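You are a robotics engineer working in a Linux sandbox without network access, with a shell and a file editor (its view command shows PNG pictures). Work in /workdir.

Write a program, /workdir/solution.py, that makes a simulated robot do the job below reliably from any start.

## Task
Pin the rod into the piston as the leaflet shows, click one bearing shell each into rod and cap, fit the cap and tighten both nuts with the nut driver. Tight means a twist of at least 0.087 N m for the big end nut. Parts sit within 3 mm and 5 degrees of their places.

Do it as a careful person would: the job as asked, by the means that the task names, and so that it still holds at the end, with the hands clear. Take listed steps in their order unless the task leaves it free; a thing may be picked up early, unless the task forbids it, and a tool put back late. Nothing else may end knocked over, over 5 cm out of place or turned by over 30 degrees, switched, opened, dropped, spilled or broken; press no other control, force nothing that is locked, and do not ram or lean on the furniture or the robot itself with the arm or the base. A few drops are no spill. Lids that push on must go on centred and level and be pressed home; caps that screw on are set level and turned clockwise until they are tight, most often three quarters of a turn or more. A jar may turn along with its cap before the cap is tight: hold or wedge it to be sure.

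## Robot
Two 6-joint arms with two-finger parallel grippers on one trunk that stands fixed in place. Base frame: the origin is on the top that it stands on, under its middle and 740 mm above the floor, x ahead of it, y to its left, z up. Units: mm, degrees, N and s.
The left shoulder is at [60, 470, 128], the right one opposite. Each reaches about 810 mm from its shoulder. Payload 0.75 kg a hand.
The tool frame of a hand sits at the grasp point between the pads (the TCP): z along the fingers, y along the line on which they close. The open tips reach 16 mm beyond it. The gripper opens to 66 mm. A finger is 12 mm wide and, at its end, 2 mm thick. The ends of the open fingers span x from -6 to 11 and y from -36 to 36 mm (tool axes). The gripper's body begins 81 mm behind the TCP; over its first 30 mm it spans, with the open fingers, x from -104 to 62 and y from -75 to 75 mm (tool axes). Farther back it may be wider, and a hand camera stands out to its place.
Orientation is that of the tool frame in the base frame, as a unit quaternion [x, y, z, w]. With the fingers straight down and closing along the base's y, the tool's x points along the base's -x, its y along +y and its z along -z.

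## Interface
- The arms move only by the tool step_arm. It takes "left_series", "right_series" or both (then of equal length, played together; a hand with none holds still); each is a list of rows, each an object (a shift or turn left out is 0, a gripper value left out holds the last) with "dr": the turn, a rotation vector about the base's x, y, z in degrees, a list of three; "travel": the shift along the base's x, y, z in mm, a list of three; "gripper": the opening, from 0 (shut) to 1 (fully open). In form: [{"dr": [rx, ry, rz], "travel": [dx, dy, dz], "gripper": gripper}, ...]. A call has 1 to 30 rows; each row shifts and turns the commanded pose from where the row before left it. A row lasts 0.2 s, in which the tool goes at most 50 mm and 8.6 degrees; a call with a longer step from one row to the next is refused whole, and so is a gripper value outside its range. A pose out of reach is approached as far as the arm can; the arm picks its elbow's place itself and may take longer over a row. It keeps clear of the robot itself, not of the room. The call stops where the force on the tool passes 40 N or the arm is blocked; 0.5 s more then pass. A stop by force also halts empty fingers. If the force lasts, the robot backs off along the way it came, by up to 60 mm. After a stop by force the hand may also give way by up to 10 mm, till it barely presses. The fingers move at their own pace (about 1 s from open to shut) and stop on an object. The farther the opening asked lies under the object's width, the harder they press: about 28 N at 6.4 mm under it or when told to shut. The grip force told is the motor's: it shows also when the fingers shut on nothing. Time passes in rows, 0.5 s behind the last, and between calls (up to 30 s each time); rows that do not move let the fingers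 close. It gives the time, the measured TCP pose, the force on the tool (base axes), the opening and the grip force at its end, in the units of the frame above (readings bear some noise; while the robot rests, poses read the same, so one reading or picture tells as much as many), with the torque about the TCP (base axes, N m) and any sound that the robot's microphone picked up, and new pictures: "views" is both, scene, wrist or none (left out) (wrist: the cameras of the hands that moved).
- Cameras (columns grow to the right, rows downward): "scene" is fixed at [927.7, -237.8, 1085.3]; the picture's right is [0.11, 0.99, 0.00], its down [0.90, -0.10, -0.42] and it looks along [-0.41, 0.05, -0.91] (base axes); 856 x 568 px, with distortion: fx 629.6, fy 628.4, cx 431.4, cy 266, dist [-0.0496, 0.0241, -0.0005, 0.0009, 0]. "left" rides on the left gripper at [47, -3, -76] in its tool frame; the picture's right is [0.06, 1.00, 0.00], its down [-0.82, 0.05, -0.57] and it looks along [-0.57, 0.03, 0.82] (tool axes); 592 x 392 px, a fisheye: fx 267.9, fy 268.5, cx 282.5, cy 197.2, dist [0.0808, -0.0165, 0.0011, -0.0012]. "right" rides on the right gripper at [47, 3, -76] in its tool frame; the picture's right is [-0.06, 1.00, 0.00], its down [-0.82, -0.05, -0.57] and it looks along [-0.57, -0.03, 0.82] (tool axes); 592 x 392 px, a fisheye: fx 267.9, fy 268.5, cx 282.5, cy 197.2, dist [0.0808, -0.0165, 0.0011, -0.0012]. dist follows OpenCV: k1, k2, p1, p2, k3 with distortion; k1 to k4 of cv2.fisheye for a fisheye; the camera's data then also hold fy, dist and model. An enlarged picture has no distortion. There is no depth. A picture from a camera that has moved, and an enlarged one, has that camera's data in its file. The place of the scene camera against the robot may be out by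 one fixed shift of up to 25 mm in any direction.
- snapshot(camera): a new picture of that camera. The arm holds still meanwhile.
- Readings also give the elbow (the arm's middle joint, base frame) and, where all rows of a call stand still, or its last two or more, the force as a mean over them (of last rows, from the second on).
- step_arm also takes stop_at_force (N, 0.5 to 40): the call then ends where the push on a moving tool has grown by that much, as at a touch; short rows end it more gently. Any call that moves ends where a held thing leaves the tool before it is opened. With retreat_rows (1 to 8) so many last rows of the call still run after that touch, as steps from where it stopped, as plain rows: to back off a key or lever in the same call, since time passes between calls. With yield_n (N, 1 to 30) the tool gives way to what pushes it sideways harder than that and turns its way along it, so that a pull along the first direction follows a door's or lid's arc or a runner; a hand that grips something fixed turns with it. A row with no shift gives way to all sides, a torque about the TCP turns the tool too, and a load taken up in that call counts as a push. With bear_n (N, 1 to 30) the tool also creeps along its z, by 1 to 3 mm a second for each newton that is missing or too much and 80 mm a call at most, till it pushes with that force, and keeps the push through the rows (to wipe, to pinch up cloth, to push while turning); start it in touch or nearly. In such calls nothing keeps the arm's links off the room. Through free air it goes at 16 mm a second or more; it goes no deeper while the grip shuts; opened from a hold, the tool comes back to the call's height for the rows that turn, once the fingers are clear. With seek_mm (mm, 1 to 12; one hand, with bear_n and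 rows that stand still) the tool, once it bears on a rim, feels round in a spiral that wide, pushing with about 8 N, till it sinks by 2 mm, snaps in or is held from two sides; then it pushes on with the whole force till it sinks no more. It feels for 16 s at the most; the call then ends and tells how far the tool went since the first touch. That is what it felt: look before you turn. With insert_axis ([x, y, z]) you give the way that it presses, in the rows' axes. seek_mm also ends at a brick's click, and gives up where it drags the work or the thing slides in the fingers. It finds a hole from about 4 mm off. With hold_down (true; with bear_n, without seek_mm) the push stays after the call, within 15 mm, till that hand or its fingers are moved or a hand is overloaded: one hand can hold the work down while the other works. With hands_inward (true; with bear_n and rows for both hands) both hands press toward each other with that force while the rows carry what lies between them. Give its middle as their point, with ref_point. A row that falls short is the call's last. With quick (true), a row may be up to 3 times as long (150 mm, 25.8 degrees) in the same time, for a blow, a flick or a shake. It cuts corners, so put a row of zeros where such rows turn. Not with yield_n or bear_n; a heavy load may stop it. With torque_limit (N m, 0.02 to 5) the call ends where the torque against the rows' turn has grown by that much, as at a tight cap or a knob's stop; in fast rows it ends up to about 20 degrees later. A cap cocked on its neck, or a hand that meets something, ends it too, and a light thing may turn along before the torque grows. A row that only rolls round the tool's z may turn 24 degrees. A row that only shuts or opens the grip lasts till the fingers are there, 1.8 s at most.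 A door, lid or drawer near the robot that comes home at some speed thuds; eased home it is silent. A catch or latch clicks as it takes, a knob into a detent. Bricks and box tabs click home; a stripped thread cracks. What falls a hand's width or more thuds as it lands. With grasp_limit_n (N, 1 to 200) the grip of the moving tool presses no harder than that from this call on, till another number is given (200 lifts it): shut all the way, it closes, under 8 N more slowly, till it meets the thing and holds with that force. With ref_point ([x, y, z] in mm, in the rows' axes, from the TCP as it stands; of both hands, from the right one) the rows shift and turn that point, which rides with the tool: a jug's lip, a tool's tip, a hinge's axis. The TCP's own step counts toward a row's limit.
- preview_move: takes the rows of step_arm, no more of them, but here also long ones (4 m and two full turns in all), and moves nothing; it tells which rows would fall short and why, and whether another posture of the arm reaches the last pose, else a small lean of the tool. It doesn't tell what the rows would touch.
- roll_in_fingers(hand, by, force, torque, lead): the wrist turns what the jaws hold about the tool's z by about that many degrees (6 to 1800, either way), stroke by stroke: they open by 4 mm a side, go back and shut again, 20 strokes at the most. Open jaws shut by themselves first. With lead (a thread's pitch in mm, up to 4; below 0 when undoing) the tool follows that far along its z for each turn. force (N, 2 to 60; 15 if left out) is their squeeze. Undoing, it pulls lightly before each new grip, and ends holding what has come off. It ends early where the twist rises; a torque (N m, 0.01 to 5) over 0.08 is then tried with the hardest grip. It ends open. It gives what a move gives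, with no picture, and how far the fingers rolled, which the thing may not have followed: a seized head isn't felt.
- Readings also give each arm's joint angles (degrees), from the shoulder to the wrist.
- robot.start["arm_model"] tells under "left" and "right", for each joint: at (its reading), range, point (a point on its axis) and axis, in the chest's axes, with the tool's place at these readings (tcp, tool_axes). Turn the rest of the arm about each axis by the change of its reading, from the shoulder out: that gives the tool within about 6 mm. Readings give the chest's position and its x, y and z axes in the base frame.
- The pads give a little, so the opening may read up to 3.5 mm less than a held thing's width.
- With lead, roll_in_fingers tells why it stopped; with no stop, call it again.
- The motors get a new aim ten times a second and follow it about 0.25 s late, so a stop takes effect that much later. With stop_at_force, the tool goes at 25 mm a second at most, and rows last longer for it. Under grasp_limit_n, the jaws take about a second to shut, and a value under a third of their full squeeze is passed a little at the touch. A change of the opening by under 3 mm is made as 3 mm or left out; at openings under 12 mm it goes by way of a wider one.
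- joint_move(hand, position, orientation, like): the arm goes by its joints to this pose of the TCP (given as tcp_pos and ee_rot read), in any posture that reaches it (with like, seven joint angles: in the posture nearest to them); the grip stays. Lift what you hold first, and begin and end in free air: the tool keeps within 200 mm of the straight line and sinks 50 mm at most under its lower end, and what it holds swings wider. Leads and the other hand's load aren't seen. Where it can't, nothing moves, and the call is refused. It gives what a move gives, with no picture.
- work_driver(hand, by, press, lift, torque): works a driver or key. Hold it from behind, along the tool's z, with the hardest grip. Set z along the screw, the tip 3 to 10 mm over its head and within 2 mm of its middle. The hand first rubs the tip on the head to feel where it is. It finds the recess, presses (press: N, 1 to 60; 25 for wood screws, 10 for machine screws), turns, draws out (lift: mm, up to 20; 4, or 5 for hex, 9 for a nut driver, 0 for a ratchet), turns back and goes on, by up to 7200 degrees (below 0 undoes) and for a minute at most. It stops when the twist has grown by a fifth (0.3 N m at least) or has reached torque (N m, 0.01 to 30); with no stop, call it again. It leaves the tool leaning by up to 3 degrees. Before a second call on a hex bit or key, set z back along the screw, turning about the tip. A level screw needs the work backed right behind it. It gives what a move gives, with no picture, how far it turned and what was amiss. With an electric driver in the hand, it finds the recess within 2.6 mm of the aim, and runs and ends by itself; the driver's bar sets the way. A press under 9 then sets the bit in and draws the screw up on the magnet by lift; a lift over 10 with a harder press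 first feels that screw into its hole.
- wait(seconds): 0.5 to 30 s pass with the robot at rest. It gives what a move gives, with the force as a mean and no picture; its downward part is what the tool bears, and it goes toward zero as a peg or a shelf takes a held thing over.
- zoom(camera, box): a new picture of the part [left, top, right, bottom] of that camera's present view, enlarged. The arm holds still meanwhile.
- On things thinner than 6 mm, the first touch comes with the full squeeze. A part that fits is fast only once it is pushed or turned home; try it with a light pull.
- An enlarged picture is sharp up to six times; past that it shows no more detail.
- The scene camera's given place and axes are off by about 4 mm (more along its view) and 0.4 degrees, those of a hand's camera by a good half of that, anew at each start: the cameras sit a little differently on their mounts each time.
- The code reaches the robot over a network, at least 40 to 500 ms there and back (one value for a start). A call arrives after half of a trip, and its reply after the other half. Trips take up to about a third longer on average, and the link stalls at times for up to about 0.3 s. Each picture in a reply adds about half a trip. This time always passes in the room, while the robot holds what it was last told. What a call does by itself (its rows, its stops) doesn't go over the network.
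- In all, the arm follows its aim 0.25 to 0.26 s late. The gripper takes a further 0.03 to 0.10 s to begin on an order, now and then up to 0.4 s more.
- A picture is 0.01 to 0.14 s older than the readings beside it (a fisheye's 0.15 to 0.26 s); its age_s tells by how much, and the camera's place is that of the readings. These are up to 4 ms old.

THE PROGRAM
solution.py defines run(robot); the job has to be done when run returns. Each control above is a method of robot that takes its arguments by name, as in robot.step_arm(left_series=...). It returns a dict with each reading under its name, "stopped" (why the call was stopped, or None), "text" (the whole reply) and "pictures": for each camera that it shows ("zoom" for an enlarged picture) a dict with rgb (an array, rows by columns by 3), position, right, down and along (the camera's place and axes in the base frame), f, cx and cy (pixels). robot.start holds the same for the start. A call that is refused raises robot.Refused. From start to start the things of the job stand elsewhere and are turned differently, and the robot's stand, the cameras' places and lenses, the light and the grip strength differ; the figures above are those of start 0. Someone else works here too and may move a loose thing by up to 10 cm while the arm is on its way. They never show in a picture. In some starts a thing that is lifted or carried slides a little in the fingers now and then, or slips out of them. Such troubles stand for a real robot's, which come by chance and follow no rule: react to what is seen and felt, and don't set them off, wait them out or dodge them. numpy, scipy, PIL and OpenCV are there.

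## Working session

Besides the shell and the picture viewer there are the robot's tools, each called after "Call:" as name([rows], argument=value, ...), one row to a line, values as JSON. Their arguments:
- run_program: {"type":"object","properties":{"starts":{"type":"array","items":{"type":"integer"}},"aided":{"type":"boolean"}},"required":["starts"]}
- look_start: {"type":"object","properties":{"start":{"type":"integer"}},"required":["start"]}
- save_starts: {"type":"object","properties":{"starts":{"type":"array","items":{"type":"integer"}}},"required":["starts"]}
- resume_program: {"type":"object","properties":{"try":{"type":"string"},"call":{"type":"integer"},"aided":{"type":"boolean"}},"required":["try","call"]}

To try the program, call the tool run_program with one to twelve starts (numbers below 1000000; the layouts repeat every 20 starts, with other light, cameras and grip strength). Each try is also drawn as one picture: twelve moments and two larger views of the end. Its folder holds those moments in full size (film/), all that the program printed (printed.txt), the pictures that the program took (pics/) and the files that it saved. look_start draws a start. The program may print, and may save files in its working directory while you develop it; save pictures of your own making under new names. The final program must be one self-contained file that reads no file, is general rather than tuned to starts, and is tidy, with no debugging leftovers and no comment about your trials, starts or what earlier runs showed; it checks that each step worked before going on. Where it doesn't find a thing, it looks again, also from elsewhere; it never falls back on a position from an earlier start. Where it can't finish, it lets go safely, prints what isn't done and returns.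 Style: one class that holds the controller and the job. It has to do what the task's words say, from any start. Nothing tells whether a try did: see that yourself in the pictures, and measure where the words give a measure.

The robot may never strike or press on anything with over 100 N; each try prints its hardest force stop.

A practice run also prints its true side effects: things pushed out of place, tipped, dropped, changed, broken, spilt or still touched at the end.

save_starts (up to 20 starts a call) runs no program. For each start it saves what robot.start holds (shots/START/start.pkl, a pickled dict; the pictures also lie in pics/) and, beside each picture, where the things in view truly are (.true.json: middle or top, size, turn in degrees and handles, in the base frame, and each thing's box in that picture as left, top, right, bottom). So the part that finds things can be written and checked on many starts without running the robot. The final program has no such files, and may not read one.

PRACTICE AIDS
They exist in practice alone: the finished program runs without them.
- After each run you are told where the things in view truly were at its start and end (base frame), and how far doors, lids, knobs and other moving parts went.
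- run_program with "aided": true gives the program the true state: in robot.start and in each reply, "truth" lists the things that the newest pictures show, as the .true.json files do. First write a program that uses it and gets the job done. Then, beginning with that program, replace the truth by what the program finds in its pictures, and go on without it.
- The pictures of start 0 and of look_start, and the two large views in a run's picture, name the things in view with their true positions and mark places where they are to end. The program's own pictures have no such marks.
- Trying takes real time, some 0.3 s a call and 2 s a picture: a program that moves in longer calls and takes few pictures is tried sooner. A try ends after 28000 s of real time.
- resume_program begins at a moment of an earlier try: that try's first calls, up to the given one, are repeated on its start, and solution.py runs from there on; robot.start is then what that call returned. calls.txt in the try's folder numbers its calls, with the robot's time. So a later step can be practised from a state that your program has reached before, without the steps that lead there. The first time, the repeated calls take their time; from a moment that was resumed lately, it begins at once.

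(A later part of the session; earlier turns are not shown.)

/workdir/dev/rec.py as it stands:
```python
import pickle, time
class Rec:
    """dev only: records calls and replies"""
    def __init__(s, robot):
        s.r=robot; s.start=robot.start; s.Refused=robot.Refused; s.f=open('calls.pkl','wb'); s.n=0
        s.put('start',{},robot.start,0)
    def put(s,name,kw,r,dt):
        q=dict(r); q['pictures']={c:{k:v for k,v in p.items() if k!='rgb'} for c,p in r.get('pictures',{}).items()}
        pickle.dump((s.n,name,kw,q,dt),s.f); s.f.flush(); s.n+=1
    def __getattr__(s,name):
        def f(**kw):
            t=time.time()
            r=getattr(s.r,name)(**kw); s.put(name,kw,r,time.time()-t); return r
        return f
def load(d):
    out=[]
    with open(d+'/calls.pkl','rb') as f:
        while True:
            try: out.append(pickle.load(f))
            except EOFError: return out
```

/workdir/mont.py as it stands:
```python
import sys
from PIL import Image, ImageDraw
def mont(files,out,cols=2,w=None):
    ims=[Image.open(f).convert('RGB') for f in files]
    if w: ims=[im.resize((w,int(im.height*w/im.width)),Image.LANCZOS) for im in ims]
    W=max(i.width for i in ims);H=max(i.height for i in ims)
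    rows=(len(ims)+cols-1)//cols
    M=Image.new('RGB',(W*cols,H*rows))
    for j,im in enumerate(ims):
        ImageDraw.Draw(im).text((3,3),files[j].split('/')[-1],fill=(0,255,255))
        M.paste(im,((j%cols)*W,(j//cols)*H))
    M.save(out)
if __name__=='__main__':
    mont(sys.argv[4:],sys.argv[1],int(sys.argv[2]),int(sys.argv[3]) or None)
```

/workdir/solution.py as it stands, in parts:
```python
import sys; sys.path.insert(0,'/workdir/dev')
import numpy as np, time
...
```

```bash
cd /workdir; d=$(ls -d runs/* | tail -1); cut -c1-260 $d/log.txt; ls $d/pics | grep png; python3 -c "
import sys; sys.path.insert(0,'dev')
from rec import load
c=load('$d'); print([(x[1][:4],round(x[4],1)) for x in c[:14]], sum(x[4] for x in c))"
```

```text
go [114.5  13.8  21.9] t 2.1 p [416.9 191.2 257.8] err [-3.1  1.2 -2.2] [-0.   0.8  0.1] F [-4.1, 2.8, -0.7] [0.19, 0.14, -0.01] None
go [  60.    0. -140.] t 4.4 p [475.2 191.  124.3] err [-4.8  1.   4.3] [-0.5  0.3 -0.1] F [0.8, -1.1, 3.4] [0.19, 0.16, -0.05] None
t: 4.4
left_tcp_pos: [475.2, 191.0, 124.3]
left_ee_rot: [0.255, 0.951, -0.05, 0.166]
left_ft_force: [0.8, -1.1, 3.4]
left_moment: [0.19, 0.16, -0.05]
left_finger_gap: 66.0
left_gripper_force: 0.0
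left_joint angles: [34.2, 17.0, 0.0, 89.6, -1.0, 53.6, 4.6]
left_elbow: [179.9, 389.1, 397.9]
right_tcp_pos: [337.5, -706.6, 273.8]
right_ee_rot: [0.002, 1.0, 0.009, -0.011]
right_ft_force: [0.4, -0.3, 1.5]
right_moment: [-0.03, 0.1, 0.02]
right_finger_gap: 66.0
right_gripper_force: 0.0
right_joint angles: [-40.4, 2.8, 0.0, 77.8, -0.1, 101.0, -40.2]
right_elbow: [116.9, -518.0, 425.3]
left joints allow a turn about the tool's z of: [180.0, -170.0]
chest position: [-0.2, -0.1, 128.3]
chest axes: [[1.0, 0.0, 0.0], [0.0, 1.0, 0.0], [0.0, 0.0, 1.0]]
wait t 6.5 p [474.9 191.  123.4] err [-5.1  1.   3.4] [-0.5  0.3 -0.1] F [0.4, -1.6, 3.0] [0.19, 0.16, -0.01] None
wait t 10.4 p [474.9 191.2 122.5] err [-5.1  1.2  2.5] [-0.5  0.4 -0.1] F [-0.4, 0.2, 2.5] [0.18, 0.09, 0.01] None
1.22 times; it has an f, cx and cy of its own {'position': array([412.9, 224.1, 177.3]), 'right': array([ 0.4534,  0.8906, -0.0334]), 'down': array([ 0.5263, -0.2373,  0.8166]), 'along': array([ 0.7194, -0.3878, -0.5763]), 'f': 326.0, 'cx': 279.8, 'cy': 335.2,
3.08 times; it has an f, cx and cy of its own {'position': array([412.9, 224.1, 177.2]), 'right': array([ 0.4533,  0.8907, -0.0334]), 'down': array([ 0.5264, -0.2374,  0.8164]), 'along': array([ 0.7193, -0.3877, -0.5765]), 'f': 824.7, 'cx': 269.6, 'cy': 419.7,
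0.52 times; it has an f, cx and cy of its own {'position': array([412.9, 224.2, 177.1]), 'right': array([ 0.4533,  0.8907, -0.0334]), 'down': array([ 0.5266, -0.2374,  0.8163]), 'along': array([ 0.7192, -0.3876, -0.5767]), 'f': 138.0, 'cx': 295.8, 'cy': 295.8,
go [1. 0. 0.] t 14.1 p [475.  191.9 120.9] err [-6.   1.9  0.9] [-0.3  0.6 -0.2] F [-4.5, 1.9, 0.9] [0.15, 0.08, -0.02] None
go [1. 0. 0.] t 15.2 p [476.5 191.8 118.5] err [-5.5  1.8 -1.5] [-0.2  0.9 -0.2] F [-7.9, 5.3, -1.7] [-0.02, -0.08, -0.01] None
go [1. 0. 0.] t 16.3 p [478.3 191.7 118.3] err [-4.7  1.7 -1.7] [-0.2  0.8 -0.2] F [-7.7, 5.4, -1.3] [-0.03, -0.21, 0.0] None
go [1. 0. 0.] t 17.4 p [480.2 191.8 118.5] err [-3.8  1.8 -1.5] [-0.3  0.6 -0.2] F [-7.5, 4.0, -1.1] [-0.05, -0.27, -0.02] None
go [1. 0. 0.] t 18.4 p [481.7 191.6 118.8] err [-3.3  1.6 -1.2] [-0.4  0.7 -0.1] F [-8.3, 5.2, -1.3] [-0.05, -0.28, 0.0] None
go [1. 0. 0.] t 19.5 p [482.4 191.5 118.2] err [-3.6  1.5 -1.8] [-0.2  0.9 -0.1] F [-9.1, 4.4, -2.1] [0.02, -0.1, -0.02] None
go [-1.  0.  0.] t 20.6 p [482.6 191.4 118.3] err [-2.4  1.4 -1.7] [-0.2  0.9 -0.1] F [-7.9, 4.0, -0.9] [-0.04, -0.17, 0.01] None
go [-1.  0.  0.] t 21.7 p [482.7 191.4 118.4] err [-1.3  1.4 -1.6] [-0.2  0.9 -0.1] F [-1.9, -0.4, -0.3] [0.1, -0.03, -0.05] None
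go [-1.  0.  0.] t 22.8 p [482.7 191.4 118.3] err [-0.3  1.4 -1.7] [-0.2  0.9 -0.1] F [-1.3, 0.3, 1.5] [0.19, 0.11, 0.01] None
go [-1.  0.  0.] t 23.9 p [482.9 191.3 118.2] err [ 0.9  1.3 -1.8] [-0.3  0.8 -0.1] F [2.9, -1.9, 3.0] [0.19, 0.19, -0.03] None
go [-1.  0.  0.] t 25.0 p [482.1 191.5 117.2] err [ 1.1  1.5 -2.8] [-0.2  0.9 -0.1] F [3.0, -2.0, 1.0] [0.15, 0.16, 0.02] None
go [-1.  0.  0.] t 26.2 p [481.2 192.2 115.4] err [ 1.2  2.2 -4.6] [-0.2  1.  -0.1] F [5.1, -4.6, 2.4] [0.17, 0.18, 0.01] None
go [-1.  0.  0.] t 27.3 p [480.  192.9 113.2] err [ 1.   2.9 -6.8] [-0.   1.2 -0.1] F [7.3, -3.9, 0.6] [0.16, 0.23, -0.01] None
go [-1.  0.  0.] t 28.4 p [479.  191.9 112.5] err [ 1.   1.9 -7.5] [-0.   1.3 -0.1] F [7.1, -4.5, 2.5] [0.16, 0.25, 0.01] None
go [5. 0. 0.] t 29.5 p [479.4 191.8 113.5] err [-3.6  1.8 -6.5] [-0.   1.2 -0.1] F [-5.0, 2.4, -2.9] [-0.11, -0.24, 0.0] None
go [-3.  0.  0.] t 30.6 p [480.1 191.6 114.3] err [ 0.1  1.6 -5.7] [-0.2  1.1 -0.1] F [3.4, -3.3, -0.5] [-0.04, 0.01, 0.02] None
go [0. 1. 0.] t 31.7 p [479.8 191.8 114. ] err [-0.2  0.8 -6. ] [-0.2  1.1 -0.1] F [6.8, -4.4, 1.9] [0.14, 0.24, -0.04] None
go [0. 1. 0.] t 32.8 p [479.  192.  113.1] err [-1.   0.  -6.9] [-0.   1.3 -0.1] F [7.5, -4.3, 2.1] [0.13, 0.15, 0.0] None
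go [0. 1. 0.] t 33.9 p [479.1 192.7 112.9] err [-0.9 -0.3 -7.1] [-0.   1.3 -0.1] F [7.7, -5.2, 0.4] [0.17, 0.12, 0.02] None
go [0. 1. 0.] t 35.0 p [479.1 193.5 112.4] err [-0.9 -0.5 -7.6] [ 0.1  1.4 -0.1] F [6.6, -5.3, 0.1] [0.25, 0.15, -0.01] None
go [0. 1. 0.] t 36.1 p [479.  194.6 111.3] err [-1.  -0.4 -8.7] [ 0.1  1.4 -0.1] F [8.2, -5.2, 0.3] [0.24, 0.18, -0.02] None
go [0. 1. 0.] t 37.2 p [479.3 195.8 111.2] err [-0.7 -0.2 -8.8] [ 0.1  1.4 -0.1] F [9.2, -6.6, 0.3] [0.16, 0.04, 0.0] None
go [ 0. -1.  0.] t 38.4 p [479.3 195.9 111.3] err [-0.7  0.9 -8.7] [ 0.1  1.4 -0.1] F [2.6, -1.9, -1.9] [0.02, -0.04, -0.04] None
go [ 0. -1.  0.] t 39.4 p [479.3 195.9 111.5] err [-0.7  1.9 -8.5] [ 0.1  1.4 -0.1] F [3.1, -1.6, -0.6] [0.06, -0.05, -0.05] None
go [ 0. -1.  0.] t 40.6 p [479.3 195.9 111.6] err [-0.7  2.9 -8.4] [ 0.1  1.4 -0.1] F [4.2, -2.9, -0.9] [0.0, -0.04, -0.01] None
go [ 0. -1.  0.] t 41.7 p [478.5 194.9 111.8] err [-1.5  2.9 -8.2] [ 0.   1.4 -0.1] F [0.3, -0.4, -2.3] [-0.08, -0.11, 0.01] None
go [ 0. -1.  0.] t 42.8 p [478.5 194.8 112. ] err [-1.5  3.8 -8. ] [ 0.   1.4 -0.1] F [0.5, 0.2, -3.1] [-0.11, -0.1, -0.01] None
go [ 0. -1.  0.] t 43.9 p [478.1 193.6 112.3] err [-1.9  3.6 -7.7] [0.  1.4 0. ] F [-1.9, 2.2, -2.1] [-0.13, -0.1, -0.01] None
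go [ 0. -1.  0.] t 45.0 p [478.1 193.4 112.5] err [-1.9  4.4 -7.5] [-0.1  1.3 -0.1] F [-1.8, 2.4, -2.7] [-0.17, -0.09, 0.01] None
go [ 0. -1.  0.] t 46.2 p [477.5 192.4 112.7] err [-2.5  4.4 -7.3] [-0.1  1.3 -0.1] F [-3.4, 3.0, -3.3] [-0.2, -0.19, 0.03] None
go [0. 5. 0.] t 47.3 p [478.5 193.6 112.9] err [-1.5  0.6 -7.1] [-0.   1.3 -0.1] F [5.5, -3.8, -0.7] [0.02, -0.06, -0.03] None
go [ 0. -3.  0.] t 48.4 p [478.7 194.  113. ] err [-1.3  4.  -7. ] [-0.   1.3 -0.1] F [-2.2, 1.7, -1.5] [-0.06, -0.02, 0.03] None
go [0. 0. 1.] t 49.5 p [478.8 193.9 113.2] err [-1.2  3.9 -7.8] [-0.1  1.2  0. ] F [-2.2, 1.1, -1.7] [-0.03, -0.08, -0.02] None
go [0. 0. 1.] t 50.6 p [478.7 193.9 113.3] err [-1.3  3.9 -8.7] [-0.   1.3 -0.1] F [-2.2, 1.3, -4.1] [-0.16, -0.23, 0.01] None
go [0. 0. 1.] t 51.7 p [478.6 194.2 114. ] err [-1.4  4.2 -9. ] [ 0.   1.4 -0.2] F [-2.6, 2.7, -3.8] [-0.13, -0.26, 0.0] None
go [0. 0. 1.] t 52.9 p [478.3 194.3 114.1] err [-1.7  4.3 -9.9] [ 0.   1.5 -0.1] F [-0.2, 0.6, -3.4] [-0.17, -0.21, -0.02] None
go [0. 0. 1.] t 53.9 p [477.7 194.3 114.5] err [ -2.3   4.3 -10.5] [ 0.2  1.5 -0.1] F [-2.0, 2.3, -4.1] [-0.16, -0.21, -0.03] None
go [0. 0. 1.] t 55.0 p [477.7 193.5 115.5] err [ -2.3   3.5 -10.5] [ 0.2  1.6 -0. ] F [-1.7, 2.1, -3.7] [-0.18, -0.21, 0.01] None
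go [ 0.  0. -1.] t 56.1 p [477.8 193.4 115.9] err [-2.2  3.4 -9.1] [ 0.2  1.5 -0.1] F [-1.7, 1.4, -2.2] [0.0, 0.03, -0.02] None
go [ 0.  0. -1.] t 57.3 p [477.9 193.4 116.2] err [-2.1  3.4 -7.8] [ 0.2  1.5 -0.1] F [1.3, -1.2, 0.1] [0.1, 0.22, -0.02] None
go [ 0.  0. -1.] t 58.4 p [478.2 193.2 116.4] err [-1.8  3.2 -6.6] [ 0.   1.5 -0.1] F [1.6, -1.4, -0.5] [0.13, 0.23, -0.02] None
go [ 0.  0. -1.] t 59.6 p [478.6 193.1 116.8] err [-1.4  3.1 -5.2] [-0.   1.3 -0.1] F [3.3, -1.4, 1.3] [0.14, 0.2, -0.03] None
go [ 0.  0. -1.] t 60.6 p [479.1 192.7 117.1] err [-0.9  2.7 -3.9] [-0.1  1.1  0. ] F [0.7, 0.5, -0.2] [0.1, 0.22, 0.01] None
go [ 0.  0. -1.] t 61.7 p [479.4 192.2 117.4] err [-0.6  2.2 -2.6] [-0.3  0.9  0. ] F [3.3, -1.7, 2.2] [0.12, 0.21, -0.01] None
go [ 0.  0. -1.] t 62.8 p [479.6 192.1 117.3] err [-0.4  2.1 -1.7] [-0.3  0.9  0. ] F [2.3, -1.0, 1.9] [0.13, 0.27, -0.03] None
go [ 0.  0. -1.] t 64.0 p [479.9 191.7 116.5] err [-0.1  1.7 -1.5] [-0.4  0.8 -0.1] F [3.9, -2.7, 2.6] [0.11, 0.29, -0.01] None
go [0. 0. 5.] t 65.0 p [478.9 192.4 116.2] err [-1.1  2.4 -6.8] [-0.2  1.1 -0.1] F [-1.3, 1.3, -2.0] [-0.15, -0.18, -0.01] None
go [ 0.  0. -3.] t 66.2 p [478.8 192.3 116.3] err [-1.2  2.3 -3.7] [-0.2  1.1 -0.1] F [3.1, -2.1, 0.5] [0.12, 0.21, 0.0] None
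grip t 67.9 p [478.6 192.  116.4] err [-1.4  2.  -3.6] [-0.3  1.1 -0.2] F [0.4, -0.7, 0.1] [0.23, 0.08, -0.02] None
grip t 70.0 p [479.2 191.9 116.5] err [-0.8  1.9 -3.5] [-0.1  0.8 -0.2] F [4.4, -1.8, 1.1] [0.12, 0.24, 0.04] None
grip t 73.2 p [478.8 192.1 116.3] err [-1.2  2.1 -3.7] [-0.1  0.8 -0.2] F [-3.4, 2.4, -0.9] [-0.19, -0.18, 0.03] None
go [  0.   0. 110.] t 75.1 p [482.9 187.  220.6] err [ 2.9 -3.  -9.4] [ 0.3  1.7 -0.8] F [9.2, -5.0, 2.2] [0.18, 0.17, -0.08] None
go [-10. -90. -60.] t 77.3 p [470.5 100.3 172.8] err [0.5 0.3 2.8] [-0.1  0.4 -0.8] F [0.1, 1.0, 1.8] [0.05, 0.11, -0.2] None
000_left.png
000_right.png
000_scene.png
002_left.png
006_left.png
007_zoom.png
008_zoom.png
010_zoom.png
070_zoom.png
072_left.png
073_zoom.png
078_left.png
079_scene.png
080_zoom.png
[('star', 0), ('step', 1.5), ('step', 3.5), ('wait', 1.4), ('wait', 3.6), ('snap', 1.4), ('zoom', 1.9), ('zoom', 1.5), ('zoom', 1.8), ('step', 0.7), ('step', 0.8), ('step', 0.8), ('step', 0.8), ('step', 1.3)] 86.07883095741272
```

```bash
cd /workdir; d=runs/004_start0/pics; python3 mont.py pics/m.png 3 592 $d/006_left.png $d/072_left.png $d/078_left.png  $d/007_zoom.png $d/008_zoom.png $d/010_zoom.png $d/070_zoom.png $d/073_zoom.png $d/080_zoom.png; cat $d/007_zoom.json $d/008_zoom.json $d/010_zoom.json $d/006_left.json; python3 -c "
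from PIL import Image
for n in ('007','008','010'): print(Image.open('$d/'+n+'_zoom.png').size)"
```

```text
{"position": [412.9, 224.1, 177.3], "right": [0.4534, 0.8906, -0.0334], "down": [0.5263, -0.2373, 0.8166], "along": [0.7194, -0.3878, -0.5763], "f": 326.0, "cx": 279.8, "cy": 335.2, "age_s": 0.191}{"position": [412.9, 224.1, 177.2], "right": [0.4533, 0.8907, -0.0334], "down": [0.5264, -0.2374, 0.8164], "along": [0.7193, -0.3877, -0.5765], "f": 824.7, "cx": 269.6, "cy": 419.7, "age_s": 0.17}{"position": [412.9, 224.2, 177.1], "right": [0.4533, 0.8907, -0.0334], "down": [0.5266, -0.2374, 0.8163], "along": [0.7192, -0.3876, -0.5767], "f": 138.0, "cx": 295.8, "cy": 295.8, "age_s": 0.166}{"position": [412.9, 224.1, 177.4], "right": [0.4534, 0.8906, -0.0334], "down": [0.5261, -0.2373, 0.8167], "along": [0.7195, -0.3879, -0.5761], "f": 267.9, "cx": 282.5, "cy": 197.2, "fy": 268.5, "dist": [0.0808, -0.0165, 0.0011, -0.0012], "model": "fisheye", "age_s": 0.162}(592, 592)
(592, 592)
(592, 592)
```

View /workdir/pics/m.png

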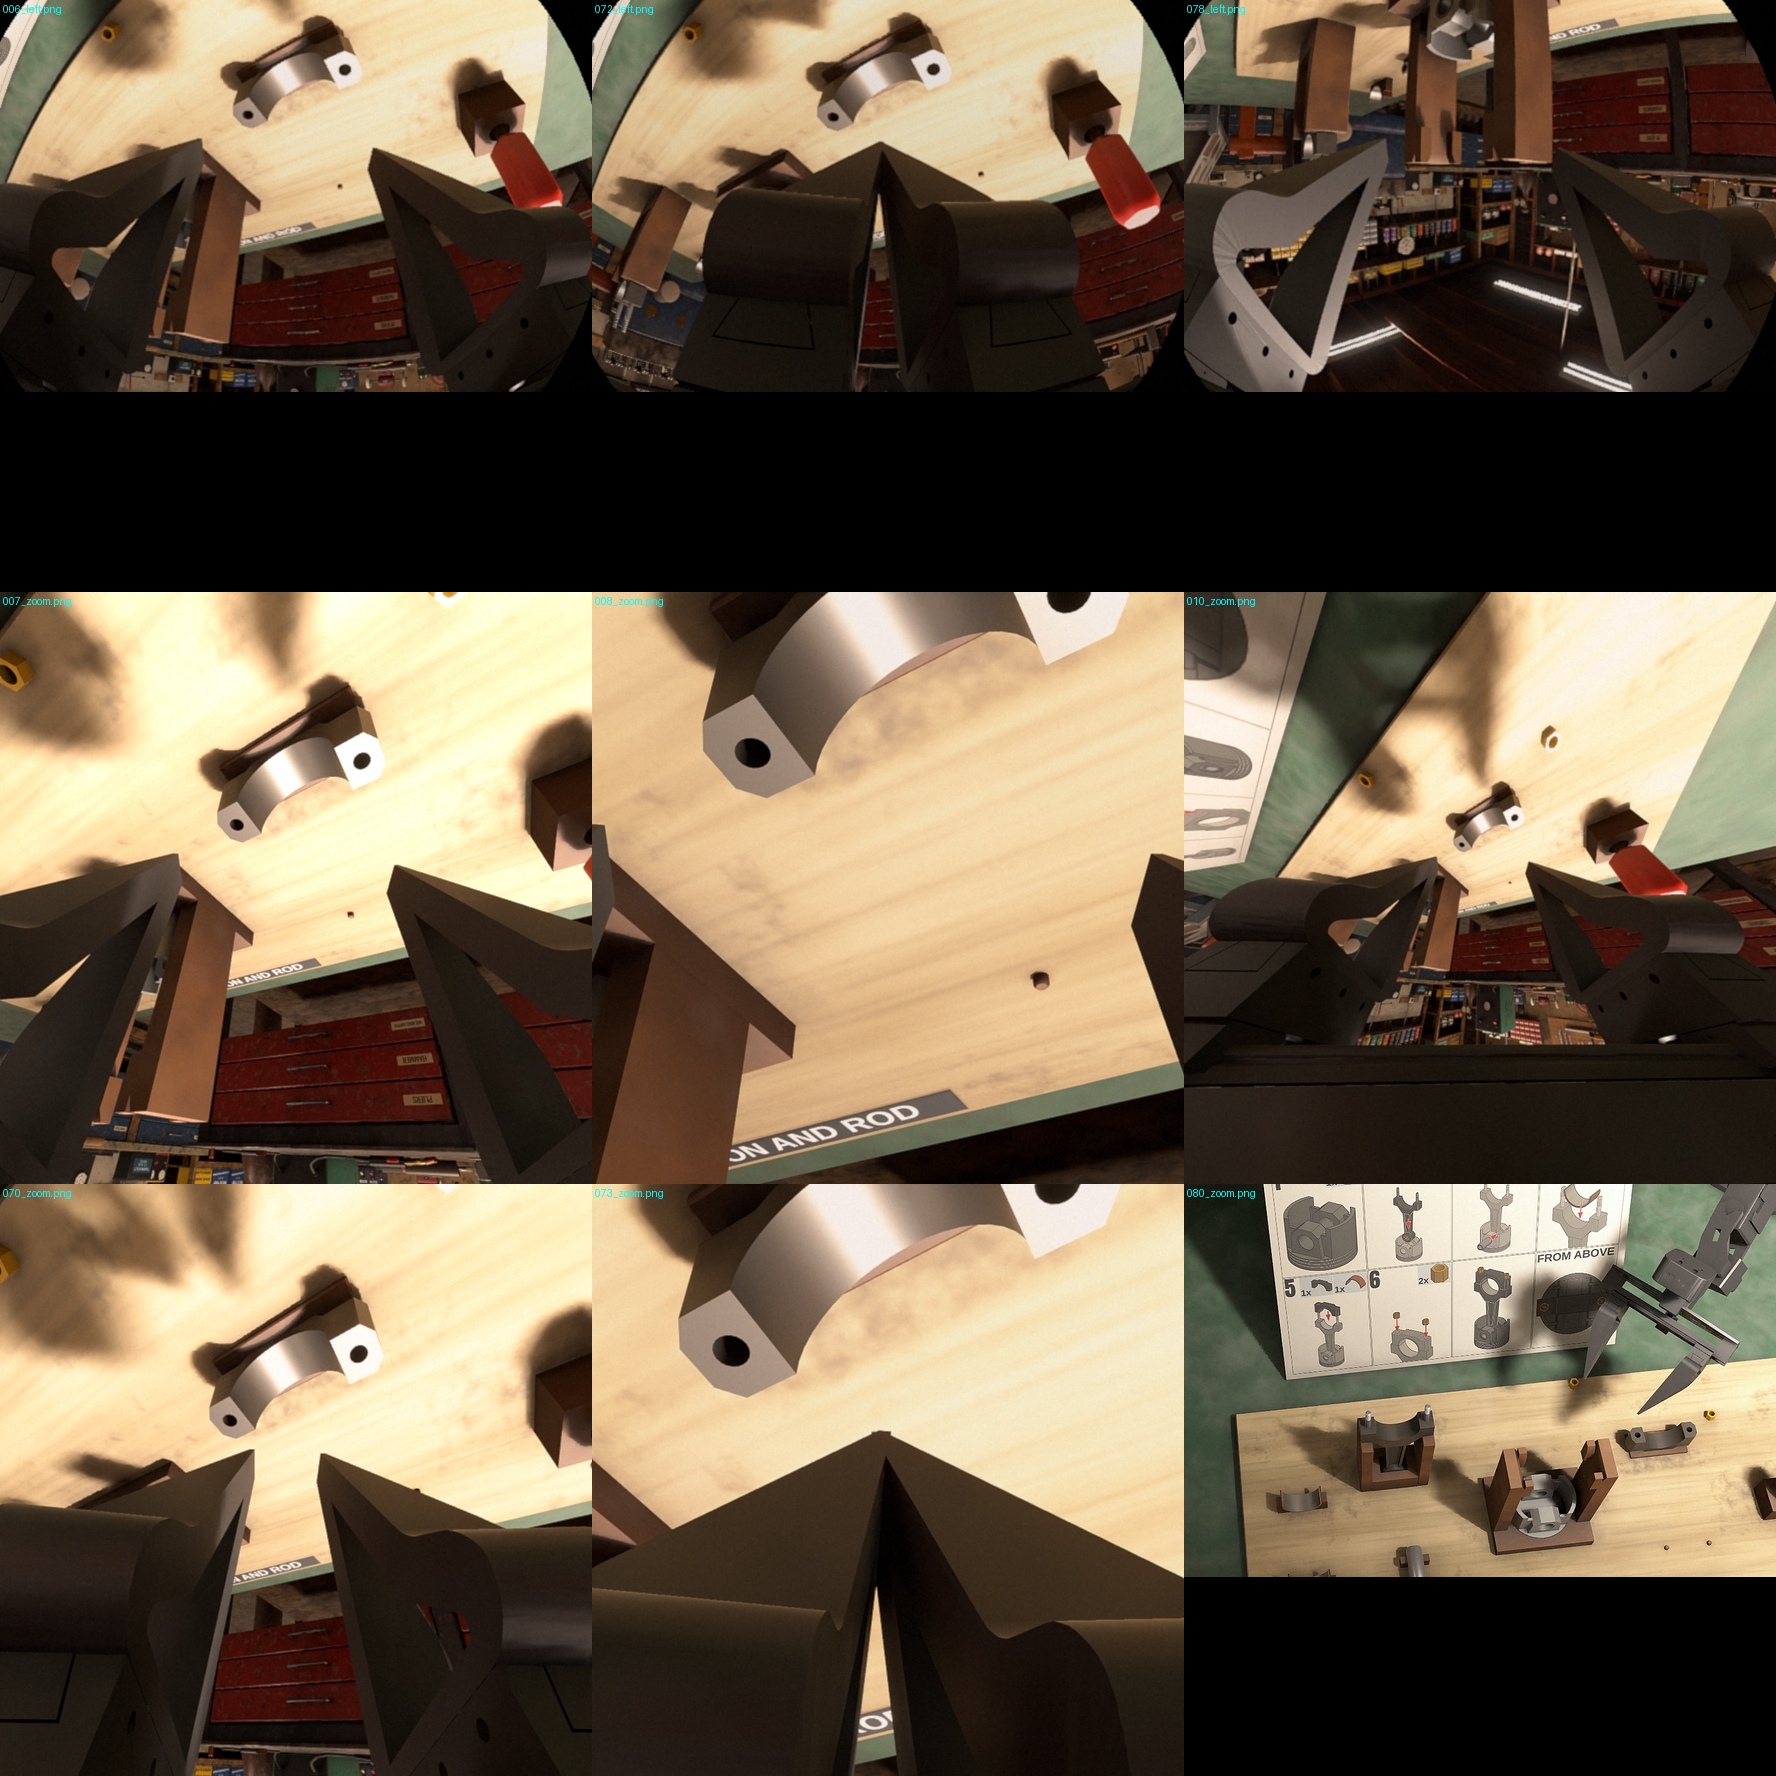

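```bash
cd /workdir; cat > dev/geo.py <<'E'
from types import SimpleNamespace as Record

import cv2
import numpy as np
from scipy.spatial.transform import Rotation

X, Y, Z = np.eye(3)


# ---------------------------------------------------------------- poses

def pose(shift=(0, 0, 0), turn=(0, 0, 0)):
    """A 4 x 4 pose from a shift (mm) and a rotation vector (degrees)."""
    out = np.eye(4)
    out[:3, :3] = cv2.Rodrigues(np.radians(np.asarray(turn, float)))[0]
    out[:3, 3] = shift
    return out


def frame(origin, x, y, z):
    out = np.eye(4)
    out[:3] = np.array([x, y, z, origin], float).T
    return out


def inv(T):
    out = np.eye(4)
    out[:3, :3] = T[:3, :3].T
    out[:3, 3] = -T[:3, :3].T @ T[:3, 3]
    return out


def apply(T, points):
    return np.asarray(points, float) @ T[:3, :3].T + T[:3, 3]


def turn_of(T):
    """The rotation vector of a pose, in degrees."""
    return Rotation.from_matrix(T[:3, :3]).as_rotvec(degrees=True)


def twist_of(T):
    """The six numbers from which pose() makes T."""
    return np.r_[T[:3, 3], turn_of(T)]


def unit(v):
    v = np.asarray(v, float)
    return v / np.maximum(np.linalg.norm(v, axis=-1, keepdims=True), 1e-12)


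def norm(v):
    return float(np.linalg.norm(v))


# ---------------------------------------------------------------- shapes

def loft(rings, step=1.5, bare=(), crease=24):
    """A solid through rings of corners: its faces as triangles and points along its edges.

    Rings listed in bare give no edges; edges flatter than crease degrees count as outline only.
    """
    rings = np.array(rings, float)
    along = rings[-1].mean(0) - rings[0].mean(0)
    middle = rings[len(rings) // 2]
    if np.cross(middle, np.roll(middle, -1, 0)).sum(0) @ along < 0:
        rings = rings[:, ::-1]
    ahead = np.roll(rings, -1, 1)
    sides = unit(np.cross(ahead[1:] - rings[:-1], rings[1:] - ahead[:-1]))
    count = rings.shape[1]
    ends = [sign * unit(np.cross(rings[k], ahead[k]).sum(0)) for k, sign in ((0, -1), (-1, 1))]
    normals = np.concatenate([[np.tile(ends[0], (count, 1))], sides, [np.tile(ends[1], (count, 1))]])
    hubs = [np.tile(rings[k].mean(0), (count, 1)) for k in (0, -1)]
    triangles = np.concatenate([
        np.stack([rings[:-1], ahead[:-1], ahead[1:]], 2).reshape(-1, 3, 3),
        np.stack([rings[:-1], ahead[1:], rings[1:]], 2).reshape(-1, 3, 3),
        np.stack([hubs[0], ahead[0], rings[0]], 1), np.stack([hubs[1], rings[-1], ahead[-1]], 1)])
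    facing = np.concatenate([sides.reshape(-1, 3)] * 2 + [normals[0], normals[-1]])
    shown = [k for k in range(len(rings)) if k not in bare]
    edges = np.concatenate([
        np.stack([rings, ahead, normals[:-1], normals[1:]], 2)[shown].reshape(-1, 4, 3),
        np.stack([rings[:-1], rings[1:], sides, np.roll(sides, 1, 1)], 2).reshape(-1, 4, 3)])
    return edge_points(edges, step, crease, triangles, facing)


def edge_points(edges, step, crease, triangles=np.zeros((0, 3, 3)), facing=np.zeros((0, 3))):
    """A shape from edges given as start, end and the normals of the two faces that meet there."""
    counts = np.maximum(1, np.round(np.linalg.norm(edges[:, 1] - edges[:, 0], axis=1) / step)).astype(int)
    counts = COUNTS(counts)
    a, b, left, right = np.repeat(edges, counts, 0).transpose(1, 0, 2)
    share = np.concatenate([(np.arange(n) + 0.5) / n for n in counts])[:, None]
    return Record(points=a + (b - a) * share, tangents=unit(b - a), left=left, right=right,
                  sharp=(left * right).sum(1) < np.cos(np.radians(crease)),
                  triangles=triangles, facing=facing)


def COUNTS(c):
    return c


def lift(outline, axis, height):
    """Flat corners as points in the plane at this height along axis 0, 1 or 2."""
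    return np.insert(np.asarray(outline, float), axis, height, axis=1)


def prism(outline, axis, low, high, **options):
    return loft([lift(outline, axis, low), lift(outline, axis, high)], **options)


def rectangle(u0, u1, v0, v1):
    return np.array([(u0, v0), (u1, v0), (u1, v1), (u0, v1)], float)


def block(x0, x1, y0, y1, z0, z1, **options):
    return prism(rectangle(x0, x1, y0, y1), 2, z0, z1, **options)


def arc(radius, start=0, end=360, count=32, centre=(0, 0)):
    angles = np.radians(np.linspace(start, end, count, endpoint=abs(end - start) < 360))
    return np.c_[np.cos(angles), np.sin(angles)] * radius + centre


def lathe(profile, axis, centre=(0, 0), count=32, **options):
    """A turned solid from (radius, height) pairs."""
    return loft([lift(arc(r, count=count, centre=centre), axis, h) for r, h in profile], **options)


def marking(outline, axis, height, side, step=1.5):
    """A closed line on a face, such as the rim of a hole."""
    ring = lift(outline, axis, height)
    normal = np.tile(np.eye(3)[axis] * side, (len(ring), 1))
    shape = edge_points(np.stack([ring, np.roll(ring, -1, 0), normal, normal], 1), step, 0)
    shape.sharp[:] = True
    return shape


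def moved(T, shape):
    R = T[:3, :3].T
    return Record(points=apply(T, shape.points), tangents=shape.tangents @ R, left=shape.left @ R,
                  right=shape.right @ R, sharp=shape.sharp, triangles=apply(T, shape.triangles),
                  facing=shape.facing @ R)


def joined(shapes):
    return Record(**{key: np.concatenate([vars(s)[key] for s in shapes]) for key in vars(shapes[0])})


def trimmed(shape, keep):
    """The same solid with only some of its edge points."""
    return Record(**{key: value if key in ("triangles", "facing") else value[keep]
                     for key, value in vars(shape).items()})


# ---------------------------------------------------------------- pictures

def camera_pose(picture):
    T = frame(picture["position"], picture["right"], picture["down"], picture["along"])
    u, _, v = np.linalg.svd(T[:3, :3])
    T[:3, :3] = u @ v
    return T


def project(picture, points):
    """Pixels of points given in the camera's axes."""
    points = np.asarray(points, float).reshape(-1, 3)
    depth = np.maximum(points[:, 2:], 1e-3)
    flat = points[:, :2] / depth
    k = picture.get("dist")
    if picture.get("model") == "fisheye":
        r = np.maximum(np.linalg.norm(flat, axis=1, keepdims=True), 1e-9)
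        a = np.arctan(r)
        flat = flat / r * a * (1 + k[0] * a ** 2 + k[1] * a ** 4 + k[2] * a ** 6 + k[3] * a ** 8)
    elif k is not None:
        r2 = np.minimum((flat ** 2).sum(1, keepdims=True), 2.0)
        x, y = flat[:, :1], flat[:, 1:]
        flat = (flat * (1 + k[0] * r2 + k[1] * r2 ** 2 + k[4] * r2 ** 3)
                + np.c_[2 * k[2] * x * y + k[3] * (r2 + 2 * x * x), k[2] * (r2 + 2 * y * y) + 2 * k[3] * x * y])
    return flat * [picture["f"], picture.get("fy", picture["f"])] + [picture["cx"], picture["cy"]]


def rays(picture, pixels):
    """Unit directions, in the camera's axes, of pixels."""
    pixels = np.asarray(pixels, float).reshape(-1, 1, 2)
    K = np.array([[picture["f"], 0, picture["cx"]], [0, picture.get("fy", picture["f"]), picture["cy"]], [0, 0, 1]])
    k = np.asarray(picture.get("dist", np.zeros(5)), float)
    undo = cv2.fisheye.undistortPoints if picture.get("model") == "fisheye" else cv2.undistortPoints
    flat = undo(pixels, K, k).reshape(-1, 2)
    return unit(np.c_[flat, np.ones(len(flat))])


def hidden(points, solids, slack=0.6):
    """Which points lie behind one of the solids, all given in the camera's axes."""
    distance = np.linalg.norm(points, axis=1)
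    way = (points / distance[:, None]).astype(np.float32)
    out = np.zeros(len(points), bool)
    for triangles, facing in solids:
        offset = (triangles[:, 0] * facing).sum(1)
        front = (offset < -1e-6) & (triangles[:, :, 2].max(1) > 0)
        if not front.any():
            continue
        corners, facing, offset = triangles[front], facing[front], offset[front]
        centre = corners.reshape(-1, 3).mean(0)
        radius = np.linalg.norm(corners - centre, axis=2).max()
        near = np.nonzero(np.linalg.norm(np.cross(way, centre), axis=1) < radius)[0]
        walls = np.cross(corners, np.roll(corners, -1, 1))
        volume = (walls[:, 0] * corners[:, 2]).sum(1)
        walls = (walls * np.sign(volume)[:, None, None]).astype(np.float32)
        w = way[near]
        i, j = np.nonzero((w @ walls[:, 0].T > 0) & (w @ walls[:, 1].T > 0) & (w @ walls[:, 2].T > 0))
        reach = offset[j] / np.minimum((w[i] * facing[j]).sum(1), -1e-9)
        crossings = -np.sign(volume[j]) * (reach < distance[near[i]] - slack)
        out[near] |= np.bincount(i, crossings, len(near)) > 0.5
    return out


def visible_edges(picture, camera, bodies, spacing=4.0):
    """For each (shape, pose), the numbers of its edge points that the picture should show."""
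    height, width = picture["rgb"].shape[:2]
    back = inv(camera)
    local = [back @ T for _, T in bodies]
    solids = [(apply(L, s.triangles), s.facing @ L[:3, :3].T) for (s, _), L in zip(bodies, local)]
    out = []
    for (shape, _), L in zip(bodies, local):
        sight = unit(shape.points - inv(L)[:3, 3])
        a, b = (sight * shape.left).sum(1), (sight * shape.right).sum(1)
        index = np.nonzero((a * b < 0) | shape.sharp & (np.minimum(a, b) < 0))[0]
        points = apply(L, shape.points[index])
        pixels = project(picture, points)
        keep = ((points[:, 2] > 8) & (unit(points)[:, 2] > 0.3) & (pixels > 4).all(1)
                & (pixels < [width - 5, height - 5]).all(1)
                & (np.abs((sight[index] * shape.tangents[index]).sum(1)) < 0.97))
        index, points, pixels = index[keep], points[keep], pixels[keep]
        keep = ~hidden(points, solids)
        index, pixels = index[keep], pixels[keep]
        out.append(index[np.unique((pixels // spacing) @ [1, 4096], return_index=True)[1]])
    return out


def edge_pixels(picture, L, shape, index):
    """Pixels and picture normals of a shape's edge points, at pose L in the camera's axes."""
    pixels = project(picture, apply(L, shape.points[index]))
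    along = unit(project(picture, apply(L, shape.points[index] + 0.05 * shape.tangents[index])) - pixels)
    return pixels, np.c_[-along[:, 1], along[:, 0]]


def edge_image(picture):
    """The picture as the edge search reads it: dark tones lifted, lightly smoothed."""
    if "tones" not in picture:
        picture["tones"] = cv2.GaussianBlur(16 * np.sqrt(picture["rgb"].astype(np.float32) + 6), (0, 0), 0.7)
    return picture["tones"]


def edge_candidates(picture, pixels, normals, reach, count=4):
    """The strongest edges across each point: their offsets along the normal, and strengths."""
    offsets = np.arange(-reach - 2, reach + 3, dtype=np.float32)
    along = np.c_[normals[:, 1], -normals[:, 0]]
    profile = 0
    for side in (-2.0, -1.0, 0.0, 1.0, 2.0):
        at = ((pixels + side * along)[:, None] + offsets[None, :, None] * normals[:, None]).astype(np.float32)
        profile = profile + cv2.remap(edge_image(picture), at[..., 0], at[..., 1], cv2.INTER_LINEAR,
                                      borderMode=cv2.BORDER_REPLICATE) / 5
    slope = np.sqrt(((profile[:, 2:] - profile[:, :-2]) ** 2).mean(2)) / 2
    before, at, after = slope[:, :-2], slope[:, 1:-1], slope[:, 2:]
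    peaks = np.where((at >= before) & (at > after), at, 0)
    best = np.argsort(-peaks, 1)[:, :count]
    shift = (before - after) / np.minimum(2 * (before - 2 * at + after), -1e-6)
    return (np.take_along_axis(shift.clip(-0.5, 0.5), best, 1) + best - reach,
            np.take_along_axis(peaks, best, 1))
E
cat > dev/tools.py <<'E'
import json, glob, pickle, numpy as np, cv2
from PIL import Image
from geo import *
def loadpic(path):
    p=json.load(open(path.replace('.png','.json')))
    p={k:(np.array(v) if isinstance(v,list) else v) for k,v in p.items()}
    p['rgb']=np.array(Image.open(path).convert('RGB')); p['name']=path
    return p
def overlay(pic,cam,bodies,scale=1,spacing=3,colors=None):
    im=pic['rgb'].copy()
    if scale!=1: im=cv2.resize(im,None,fx=scale,fy=scale,interpolation=cv2.INTER_CUBIC)
    vis=visible_edges(pic,cam,bodies,spacing)
    cols=[(0,255,0),(0,255,255),(255,0,255),(60,60,255),(255,255,0),(255,0,0)]
    for k,((s,T),ix) in enumerate(zip(bodies,vis)):
        if not len(ix): continue
        px=project(pic,apply(inv(cam)@T,s.points[ix]))
        for u in (px+0.5)*scale-0.5:
            cv2.circle(im,(int(round(u[0]*16)),int(round(u[1]*16))),12,cols[k%6] if colors is None else colors[k],-1,cv2.LINE_AA,4)
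    return im
def tile(ims,out,cols=2,w=None):
    if w: ims=[cv2.resize(i,(w,int(i.shape[0]*w/i.shape[1])),interpolation=cv2.INTER_AREA) for i in ims]
    W=max(i.shape[1] for i in ims);H=max(i.shape[0] for i in ims);rows=(len(ims)+cols-1)//cols
    M=np.zeros((H*rows,W*cols,3),np.uint8)
    for j,i in enumerate(ims): M[(j//cols)*H:(j//cols)*H+i.shape[0],(j%cols)*W:(j%cols)*W+i.shape[1]]=i
    Image.fromarray(M).save(out)
BOARD={s:pose((555,30,0)) for s in range(20)}
BOARD.update({5:pose((505,-20,0)),15:pose((505,-20,0)),9:pose((555,-20,0)),10:pose((555,-70,0)),11:pose((505,-70,0)),16:pose((371.2,-10.9,0),(0,0,45))})
E
cat > dev/tri0.py <<'E'
import sys; sys.path.insert(0,'/workdir/dev')
from tools import *
from scipy.optimize import least_squares
# hand-picked fixture points -> first camera corrections and dimensions
R='/workdir/runs/'
P={'8a':'003_start8/pics/001','8b':'003_start8/pics/002','17a':'003_start17/pics/001','17b':'003_start17/pics/002','6a':'003_start6/pics/001','2a':'002_start2/pics/006'}
P={k:loadpic(R+v+'_zoom.png') for k,v in P.items()}
names=['bx','by','bz','px','py0','py1','pz','pyt','lx0','ly0','lz0','lxt']
x0=np.array([48,52,27,20,40,52,161,43,10.5,32,133,14.])
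def obs(d):
    bx,by,bz,px,py0,py1,pz,pyt,lx0,ly0,lz0,lxt=d
    return [('8a',(148,313),(bx,-by,bz)),('8a',(152,366),(bx,-by,15)),('8a',(407,557),(bx,by,bz)),('8a',(779,416),(-bx,by,bz)),('8a',(779,473),(-bx,by,15)),
    ('8a',(508,519),(px,py1,bz)),('8a',(468,482),(px,py0,bz)),('8a',(687,452),(-px,py1,bz)),('8a',(243,281),(px,-py1,bz)),('8a',(277,311),(px,-py0,bz)),
    ('8b',(507,296),(px,py1,pz)),('8b',(689,243),(-px,py1,pz)),('8b',(656,224),(-px,pyt,pz)),('8b',(234,111),(px,-py1,pz)),('8b',(261,129),(px,-pyt,pz)),('8b',(292,265),(px,-ly0,lz0)),('8b',(334,252),(lx0,-ly0,lz0)),('8b',(287,147),(px,-ly0,pz)),('8b',(315,139),(lxt,-ly0,pz)),
    ('17a',(112,71),(-px,-py1,pz)),('17a',(294,169),(px,-py1,pz)),('17a',(714,279),(bx,by,bz)),('17a',(713,318),(bx,by,15)),('17a',(65,426),(-bx,-by,bz)),('17a',(624,231),(px,py1,bz)),('17a',(582,276),(px,py0,bz)),
    ('6a',(120,351),(bx,-by,bz)),('6a',(613,506),(bx,by,bz)),('6a',(721,302),(px,py1,pz)),('6a',(785,83),(-px,py1,pz)),('6a',(153,123),(px,-py1,pz)),('6a',(645,399),(px,py1,bz)),('6a',(152,245),(px,-py1,bz)),
    ('2a',(265,111),(-px,-py1,pz)),('2a',(235,277),(px,-py1,pz)),('2a',(702,204),(-px,py1,pz)),('2a',(676,372),(px,py1,pz)),('2a',(546,541),(bx,by,bz)),('2a',(146,455),(bx,-by,bz)),('2a',(205,137),(-bx,-by,bz))]
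S=['8','17','6','2']
def cam(k,x):
    i=S.index(k[:-1]); c=inv(BOARD[int(k[:-1])])@camera_pose(P[k]); d=x[12+6*i:18+6*i]
    c=c@pose((0,0,0),d[3:]); c[:3,3]+=d[:3]; return c
def res(x):
    r=[project(P[k],apply(inv(cam(k,x)),p))[0]-u for k,u,p in obs(x[:12])]
    return np.r_[np.ravel(r),x[12:]/np.tile([12,12,12,.4,.4,.4],4),(x[6]-161)*3]
o=least_squares(res,np.r_[x0,np.zeros(24)],loss='soft_l1')
print(dict(zip(names,o.x[:12].round(1)))); print(o.x[12:].reshape(4,6).round(2)); print(np.abs(o.fun).max(),np.abs(o.fun).mean())
pickle.dump({int(s):cam(s+'a',o.x) for s in S},open('/workdir/dev/cams0.pkl','wb'))
E
python3 dev/tri0.py
```

```text
{'bx': np.float64(46.0), 'by': np.float64(55.8), 'bz': np.float64(29.0), 'px': np.float64(21.9), 'py0': np.float64(40.2), 'py1': np.float64(55.9), 'pz': np.float64(160.8), 'pyt': np.float64(43.8), 'lx0': np.float64(11.2), 'ly0': np.float64(32.2), 'lz0': np.float64(133.0), 'lxt': np.float64(15.0)}
[[10.39  3.92  5.02 -0.06  0.14  0.08]
 [ 5.93  2.2   4.12 -0.02  0.14  0.27]
 [ 4.66  2.95  8.48 -0.77 -0.13  0.35]
 [-2.06 -9.99  9.4  -0.12 -0.13 -0.08]]
1.9132461223797428 0.4217104905828436
```

```bash
cd /workdir; cat > dev/pmodel.py <<'E'
from geo import *
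import geo
D=dict(top=15,bx=46,by=56,bz=29,px=22,py0=40.2,pz=161,pyt=43.8,pzc=151,lx0=11.2,ly0=32.2,lz0=133,lxt=15,lzc=151,
 boardx0=-170,boardx1=130,boardy=340)
def mirror(o): o=np.array(o,float); return np.r_[o,(o*[-1,1])[::-1]]
def build(d):
    d=Record(**d); S={}
    S['board']=block(d.boardx0,d.boardx1,-d.boardy,d.boardy,0,d.top,step=5)
    f=[block(-d.bx,d.bx,-d.by,d.by,d.top,d.bz)]
    for s in (-1,1):
        f.append(prism(np.array([(d.py0,d.bz),(d.by,d.bz),(d.by,d.pz),(d.pyt,d.pz),(d.py0,d.pzc)])*[s,1],0,-d.px,d.px))
        for t in (-1,1):
            f.append(prism(np.array([(d.lx0,d.lz0),(d.px,d.lz0),(d.px,d.pz),(d.lxt,d.pz),(d.lx0,d.lzc)])*[t,1],1,s*d.ly0,s*d.py0))
    S['fixture']=joined(f)
    return S
E
cat > dev/ba.py <<'E'
import sys; sys.path.insert(0,'/workdir/dev')
from tools import *
import geo, scipy.sparse as sp
class Frozen:
    def __init__(s): s.log=[]; s.i=None
    def __call__(s,c):
        if s.i is None: s.log.append(c); return c
        s.i+=1; return s.log[s.i-1]
def adjust(build,D,free,views,cams,cam0,schedule,place=None,prior=(12,12,12,.5,.5,.5),psig=2.0,use=None):
    """views: (picture, camera key). place(S,key)-> {name:(shape,pose)}"""
    D=dict(D); keys=sorted(cams); D0=dict(D)
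    for reach,sig in schedule:
        fr=Frozen(); geo.COUNTS=fr; S=build(D); dS={}
        for n in free:
            fr.i=0; e=dict(D); e[n]+=0.01; S2=build(e)
            dS[n]={k:(S2[k].points-S[k].points)/0.01 for k in S}
            dS[n]={k:v for k,v in dS[n].items() if np.abs(v).max()>1e-6 and np.abs(v).max()<50}
        geo.COUNTS=lambda c:c
        N=len(free)+6*len(keys); Js=[];offs=[];strs=[];cols=[];tags=[]
        for pic,key in views:
            B=place(S,key) if place else [(k,np.eye(4)) for k in S]
            vis=visible_edges(pic,cams[key],[(S[k],T) for k,T in B])
            for (k,T),ix in zip(B,vis):
                if len(ix)<2 or (use and k not in use): continue
                L=inv(cams[key])@T; px,nr=edge_pixels(pic,L,S[k],ix)
                o,st=edge_candidates(pic,px,nr,reach)
                q=apply(L,S[k].points[ix])
                G=np.stack([((project(pic,q+0.01*e)-px)*nr).sum(1)/0.01 for e in np.eye(3)],1)
                J=np.zeros((len(ix),N),np.float32)
                for j,n in enumerate(free):
                    if k in dS[n]: J[:,j]=((dS[n][k][ix]@L[:3,:3].T)*G).sum(1)
                c=len(free)+6*keys.index(key)
                J[:,c:c+3]=-G; J[:,c+3:c+6]=-np.cross(q,G)*np.pi/180
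                Js.append(sp.csr_matrix(J)); offs.append(o); strs.append(st); tags+= [k]*len(ix)
        J=sp.vstack(Js).tocsr().astype(float); o=np.concatenate(offs); st=np.concatenate(strs)
        pw=np.r_[np.full(len(free),1/psig**2),np.tile(1/np.array(prior,float)**2,len(keys))]
        pr=np.r_[[D0[n]-D[n] for n in free],np.concatenate([twist_of(inv(cams[k])@cam0[k]) for k in keys])]
        x=np.zeros(N)
        for s in np.geomspace(reach/2,sig,8):
            r=o-(J@x)[:,None]
            sc=np.minimum(st/4,1)**2*np.sqrt(st/np.maximum(st.max(1,keepdims=True),1e-6))/(1+(r/s)**2)**2
            b=sc.argmax(1); w=sc[np.arange(len(b)),b]; y=o[np.arange(len(b)),b]
            H=(J.T@sp.diags(w/10)@J).toarray()+np.diag(pw)
            x=np.linalg.solve(H,J.T@(w*y/10)+pw*pr)
        for j,n in enumerate(free): D[n]=float(D[n]+x[j])
        for i,k in enumerate(keys):
            c=len(free)+6*i; cams[k]=cams[k]@pose(x[c:c+3],x[c+3:c+6])
        r=y-J@x; tags=np.array(tags)
    print('inliers',{str(k):round(float((np.abs(r[tags==k])<1).mean()),2) for k in np.unique(tags)})
    sd=np.sqrt(np.diag(np.linalg.inv(H)))
    print(' '.join(f'{n}={D[n]:.2f}'+('?' if sd[j]>0.3 else '') for j,n in enumerate(free)))
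    return D
def scene_views():
    V=[];c0={}
    for s in (8,14,18,6,11,13,17,2):
        for f in sorted(glob.glob(f'/workdir/runs/00{2 if s==2 else 3}_start{s}/pics/*zoom.png')):
            if s==2 and int(f[-12:-9])<6: continue
            p=loadpic(f); V.append((p,s)); c0[s]=inv(BOARD[s])@camera_pose(p)
    return V,c0
E
cat > dev/ba1.py <<'E'
from ba import *
import pmodel
V,c0=scene_views(); cams=dict(c0); cams.update(pickle.load(open('/workdir/dev/cams0.pkl','rb')))
S=pmodel.build(pmodel.D); B=[(s,np.eye(4)) for s in S.values()]
# coarse shift for the cameras without picked points
for s in (14,18,11,13):
    for it in range(2):
      for n in (10,0):
        p=[v[0] for v in V if v[1]==s][n]
        vis=visible_edges(p,cams[s],B); pn=[edge_pixels(p,inv(cams[s]),b[0],ix) for b,ix in zip(B,vis) if len(ix)]
        px=np.concatenate([a for a,b in pn]); nr=np.concatenate([b for a,b in pn])
        t=cv2.GaussianBlur(edge_image(p),(0,0),2); gx=cv2.Sobel(t,-1,1,0); gy=cv2.Sobel(t,-1,0,1)
        best=(0,0,0); rng=40 if n==10 else 90
        for dx in range(-rng,rng+1,3):
            for dy in range(-rng,rng+1,3):
                u=np.clip(px[:,0]+dx,0,855).astype(int); v=np.clip(px[:,1]+dy,0,567).astype(int)
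                sc=np.minimum(np.abs(gx[v,u]*nr[:,:1]+gy[v,u]*nr[:,1:]).max(1),15).sum()
                best=max(best,(sc,dx,dy))
        d=norm(cams[s][:3,3])/p['f']; cams[s]=cams[s]@pose((-best[1]*d,-best[2]*d,0))
D=adjust(pmodel.build,pmodel.D,[],[v for v in V if v[0]['name'][-12:-9] in('001','002','011','006')],cams,c0,[(25,5),(15,3),(8,1)])
D=adjust(pmodel.build,D,'top bx by bz px py0 pz pyt pzc lx0 ly0 lz0 lxt lzc'.split(),V,cams,c0,[(20,3),(8,1),(4,.7)])
for k in cams: print(k,twist_of(inv(c0[k])@cams[k]).round(2))
pickle.dump(cams,open('/workdir/dev/cams1.pkl','wb'))
E
cd dev; time python3 ba1.py
```

```text
inliers {'board': 0.65, 'fixture': 0.9}

inliers {'board': 0.66, 'fixture': 0.93}
top=12.11 bx=46.20 by=56.26 bz=26.13 px=22.09 py0=40.39 pz=158.80 pyt=44.14 pzc=150.74? lx0=11.23 ly0=32.12 lz0=130.61 lxt=15.03 lzc=150.68?
8 [ -5.55   0.68 -14.13  -0.06   0.1    0.07]
14 [-13.08  -5.83 -14.03  -0.42   0.04   0.31]
18 [-5.51 -2.5  -4.27 -0.23 -0.21  0.16]
6 [  0.24   5.12 -11.99  -0.67  -0.08   0.24]
11 [-6.03 -5.4  -2.15  0.25 -0.06 -0.22]
13 [-3.73  4.17 -9.38  0.03  0.    0.25]
17 [ 5.9  -1.48 -8.33 -0.09  0.17  0.13]
2 [ -7.32  -4.64 -12.28  -0.09  -0.29  -0.26]
real	0m9.870s
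user	0m9.078s
sys	0m0.756s
```

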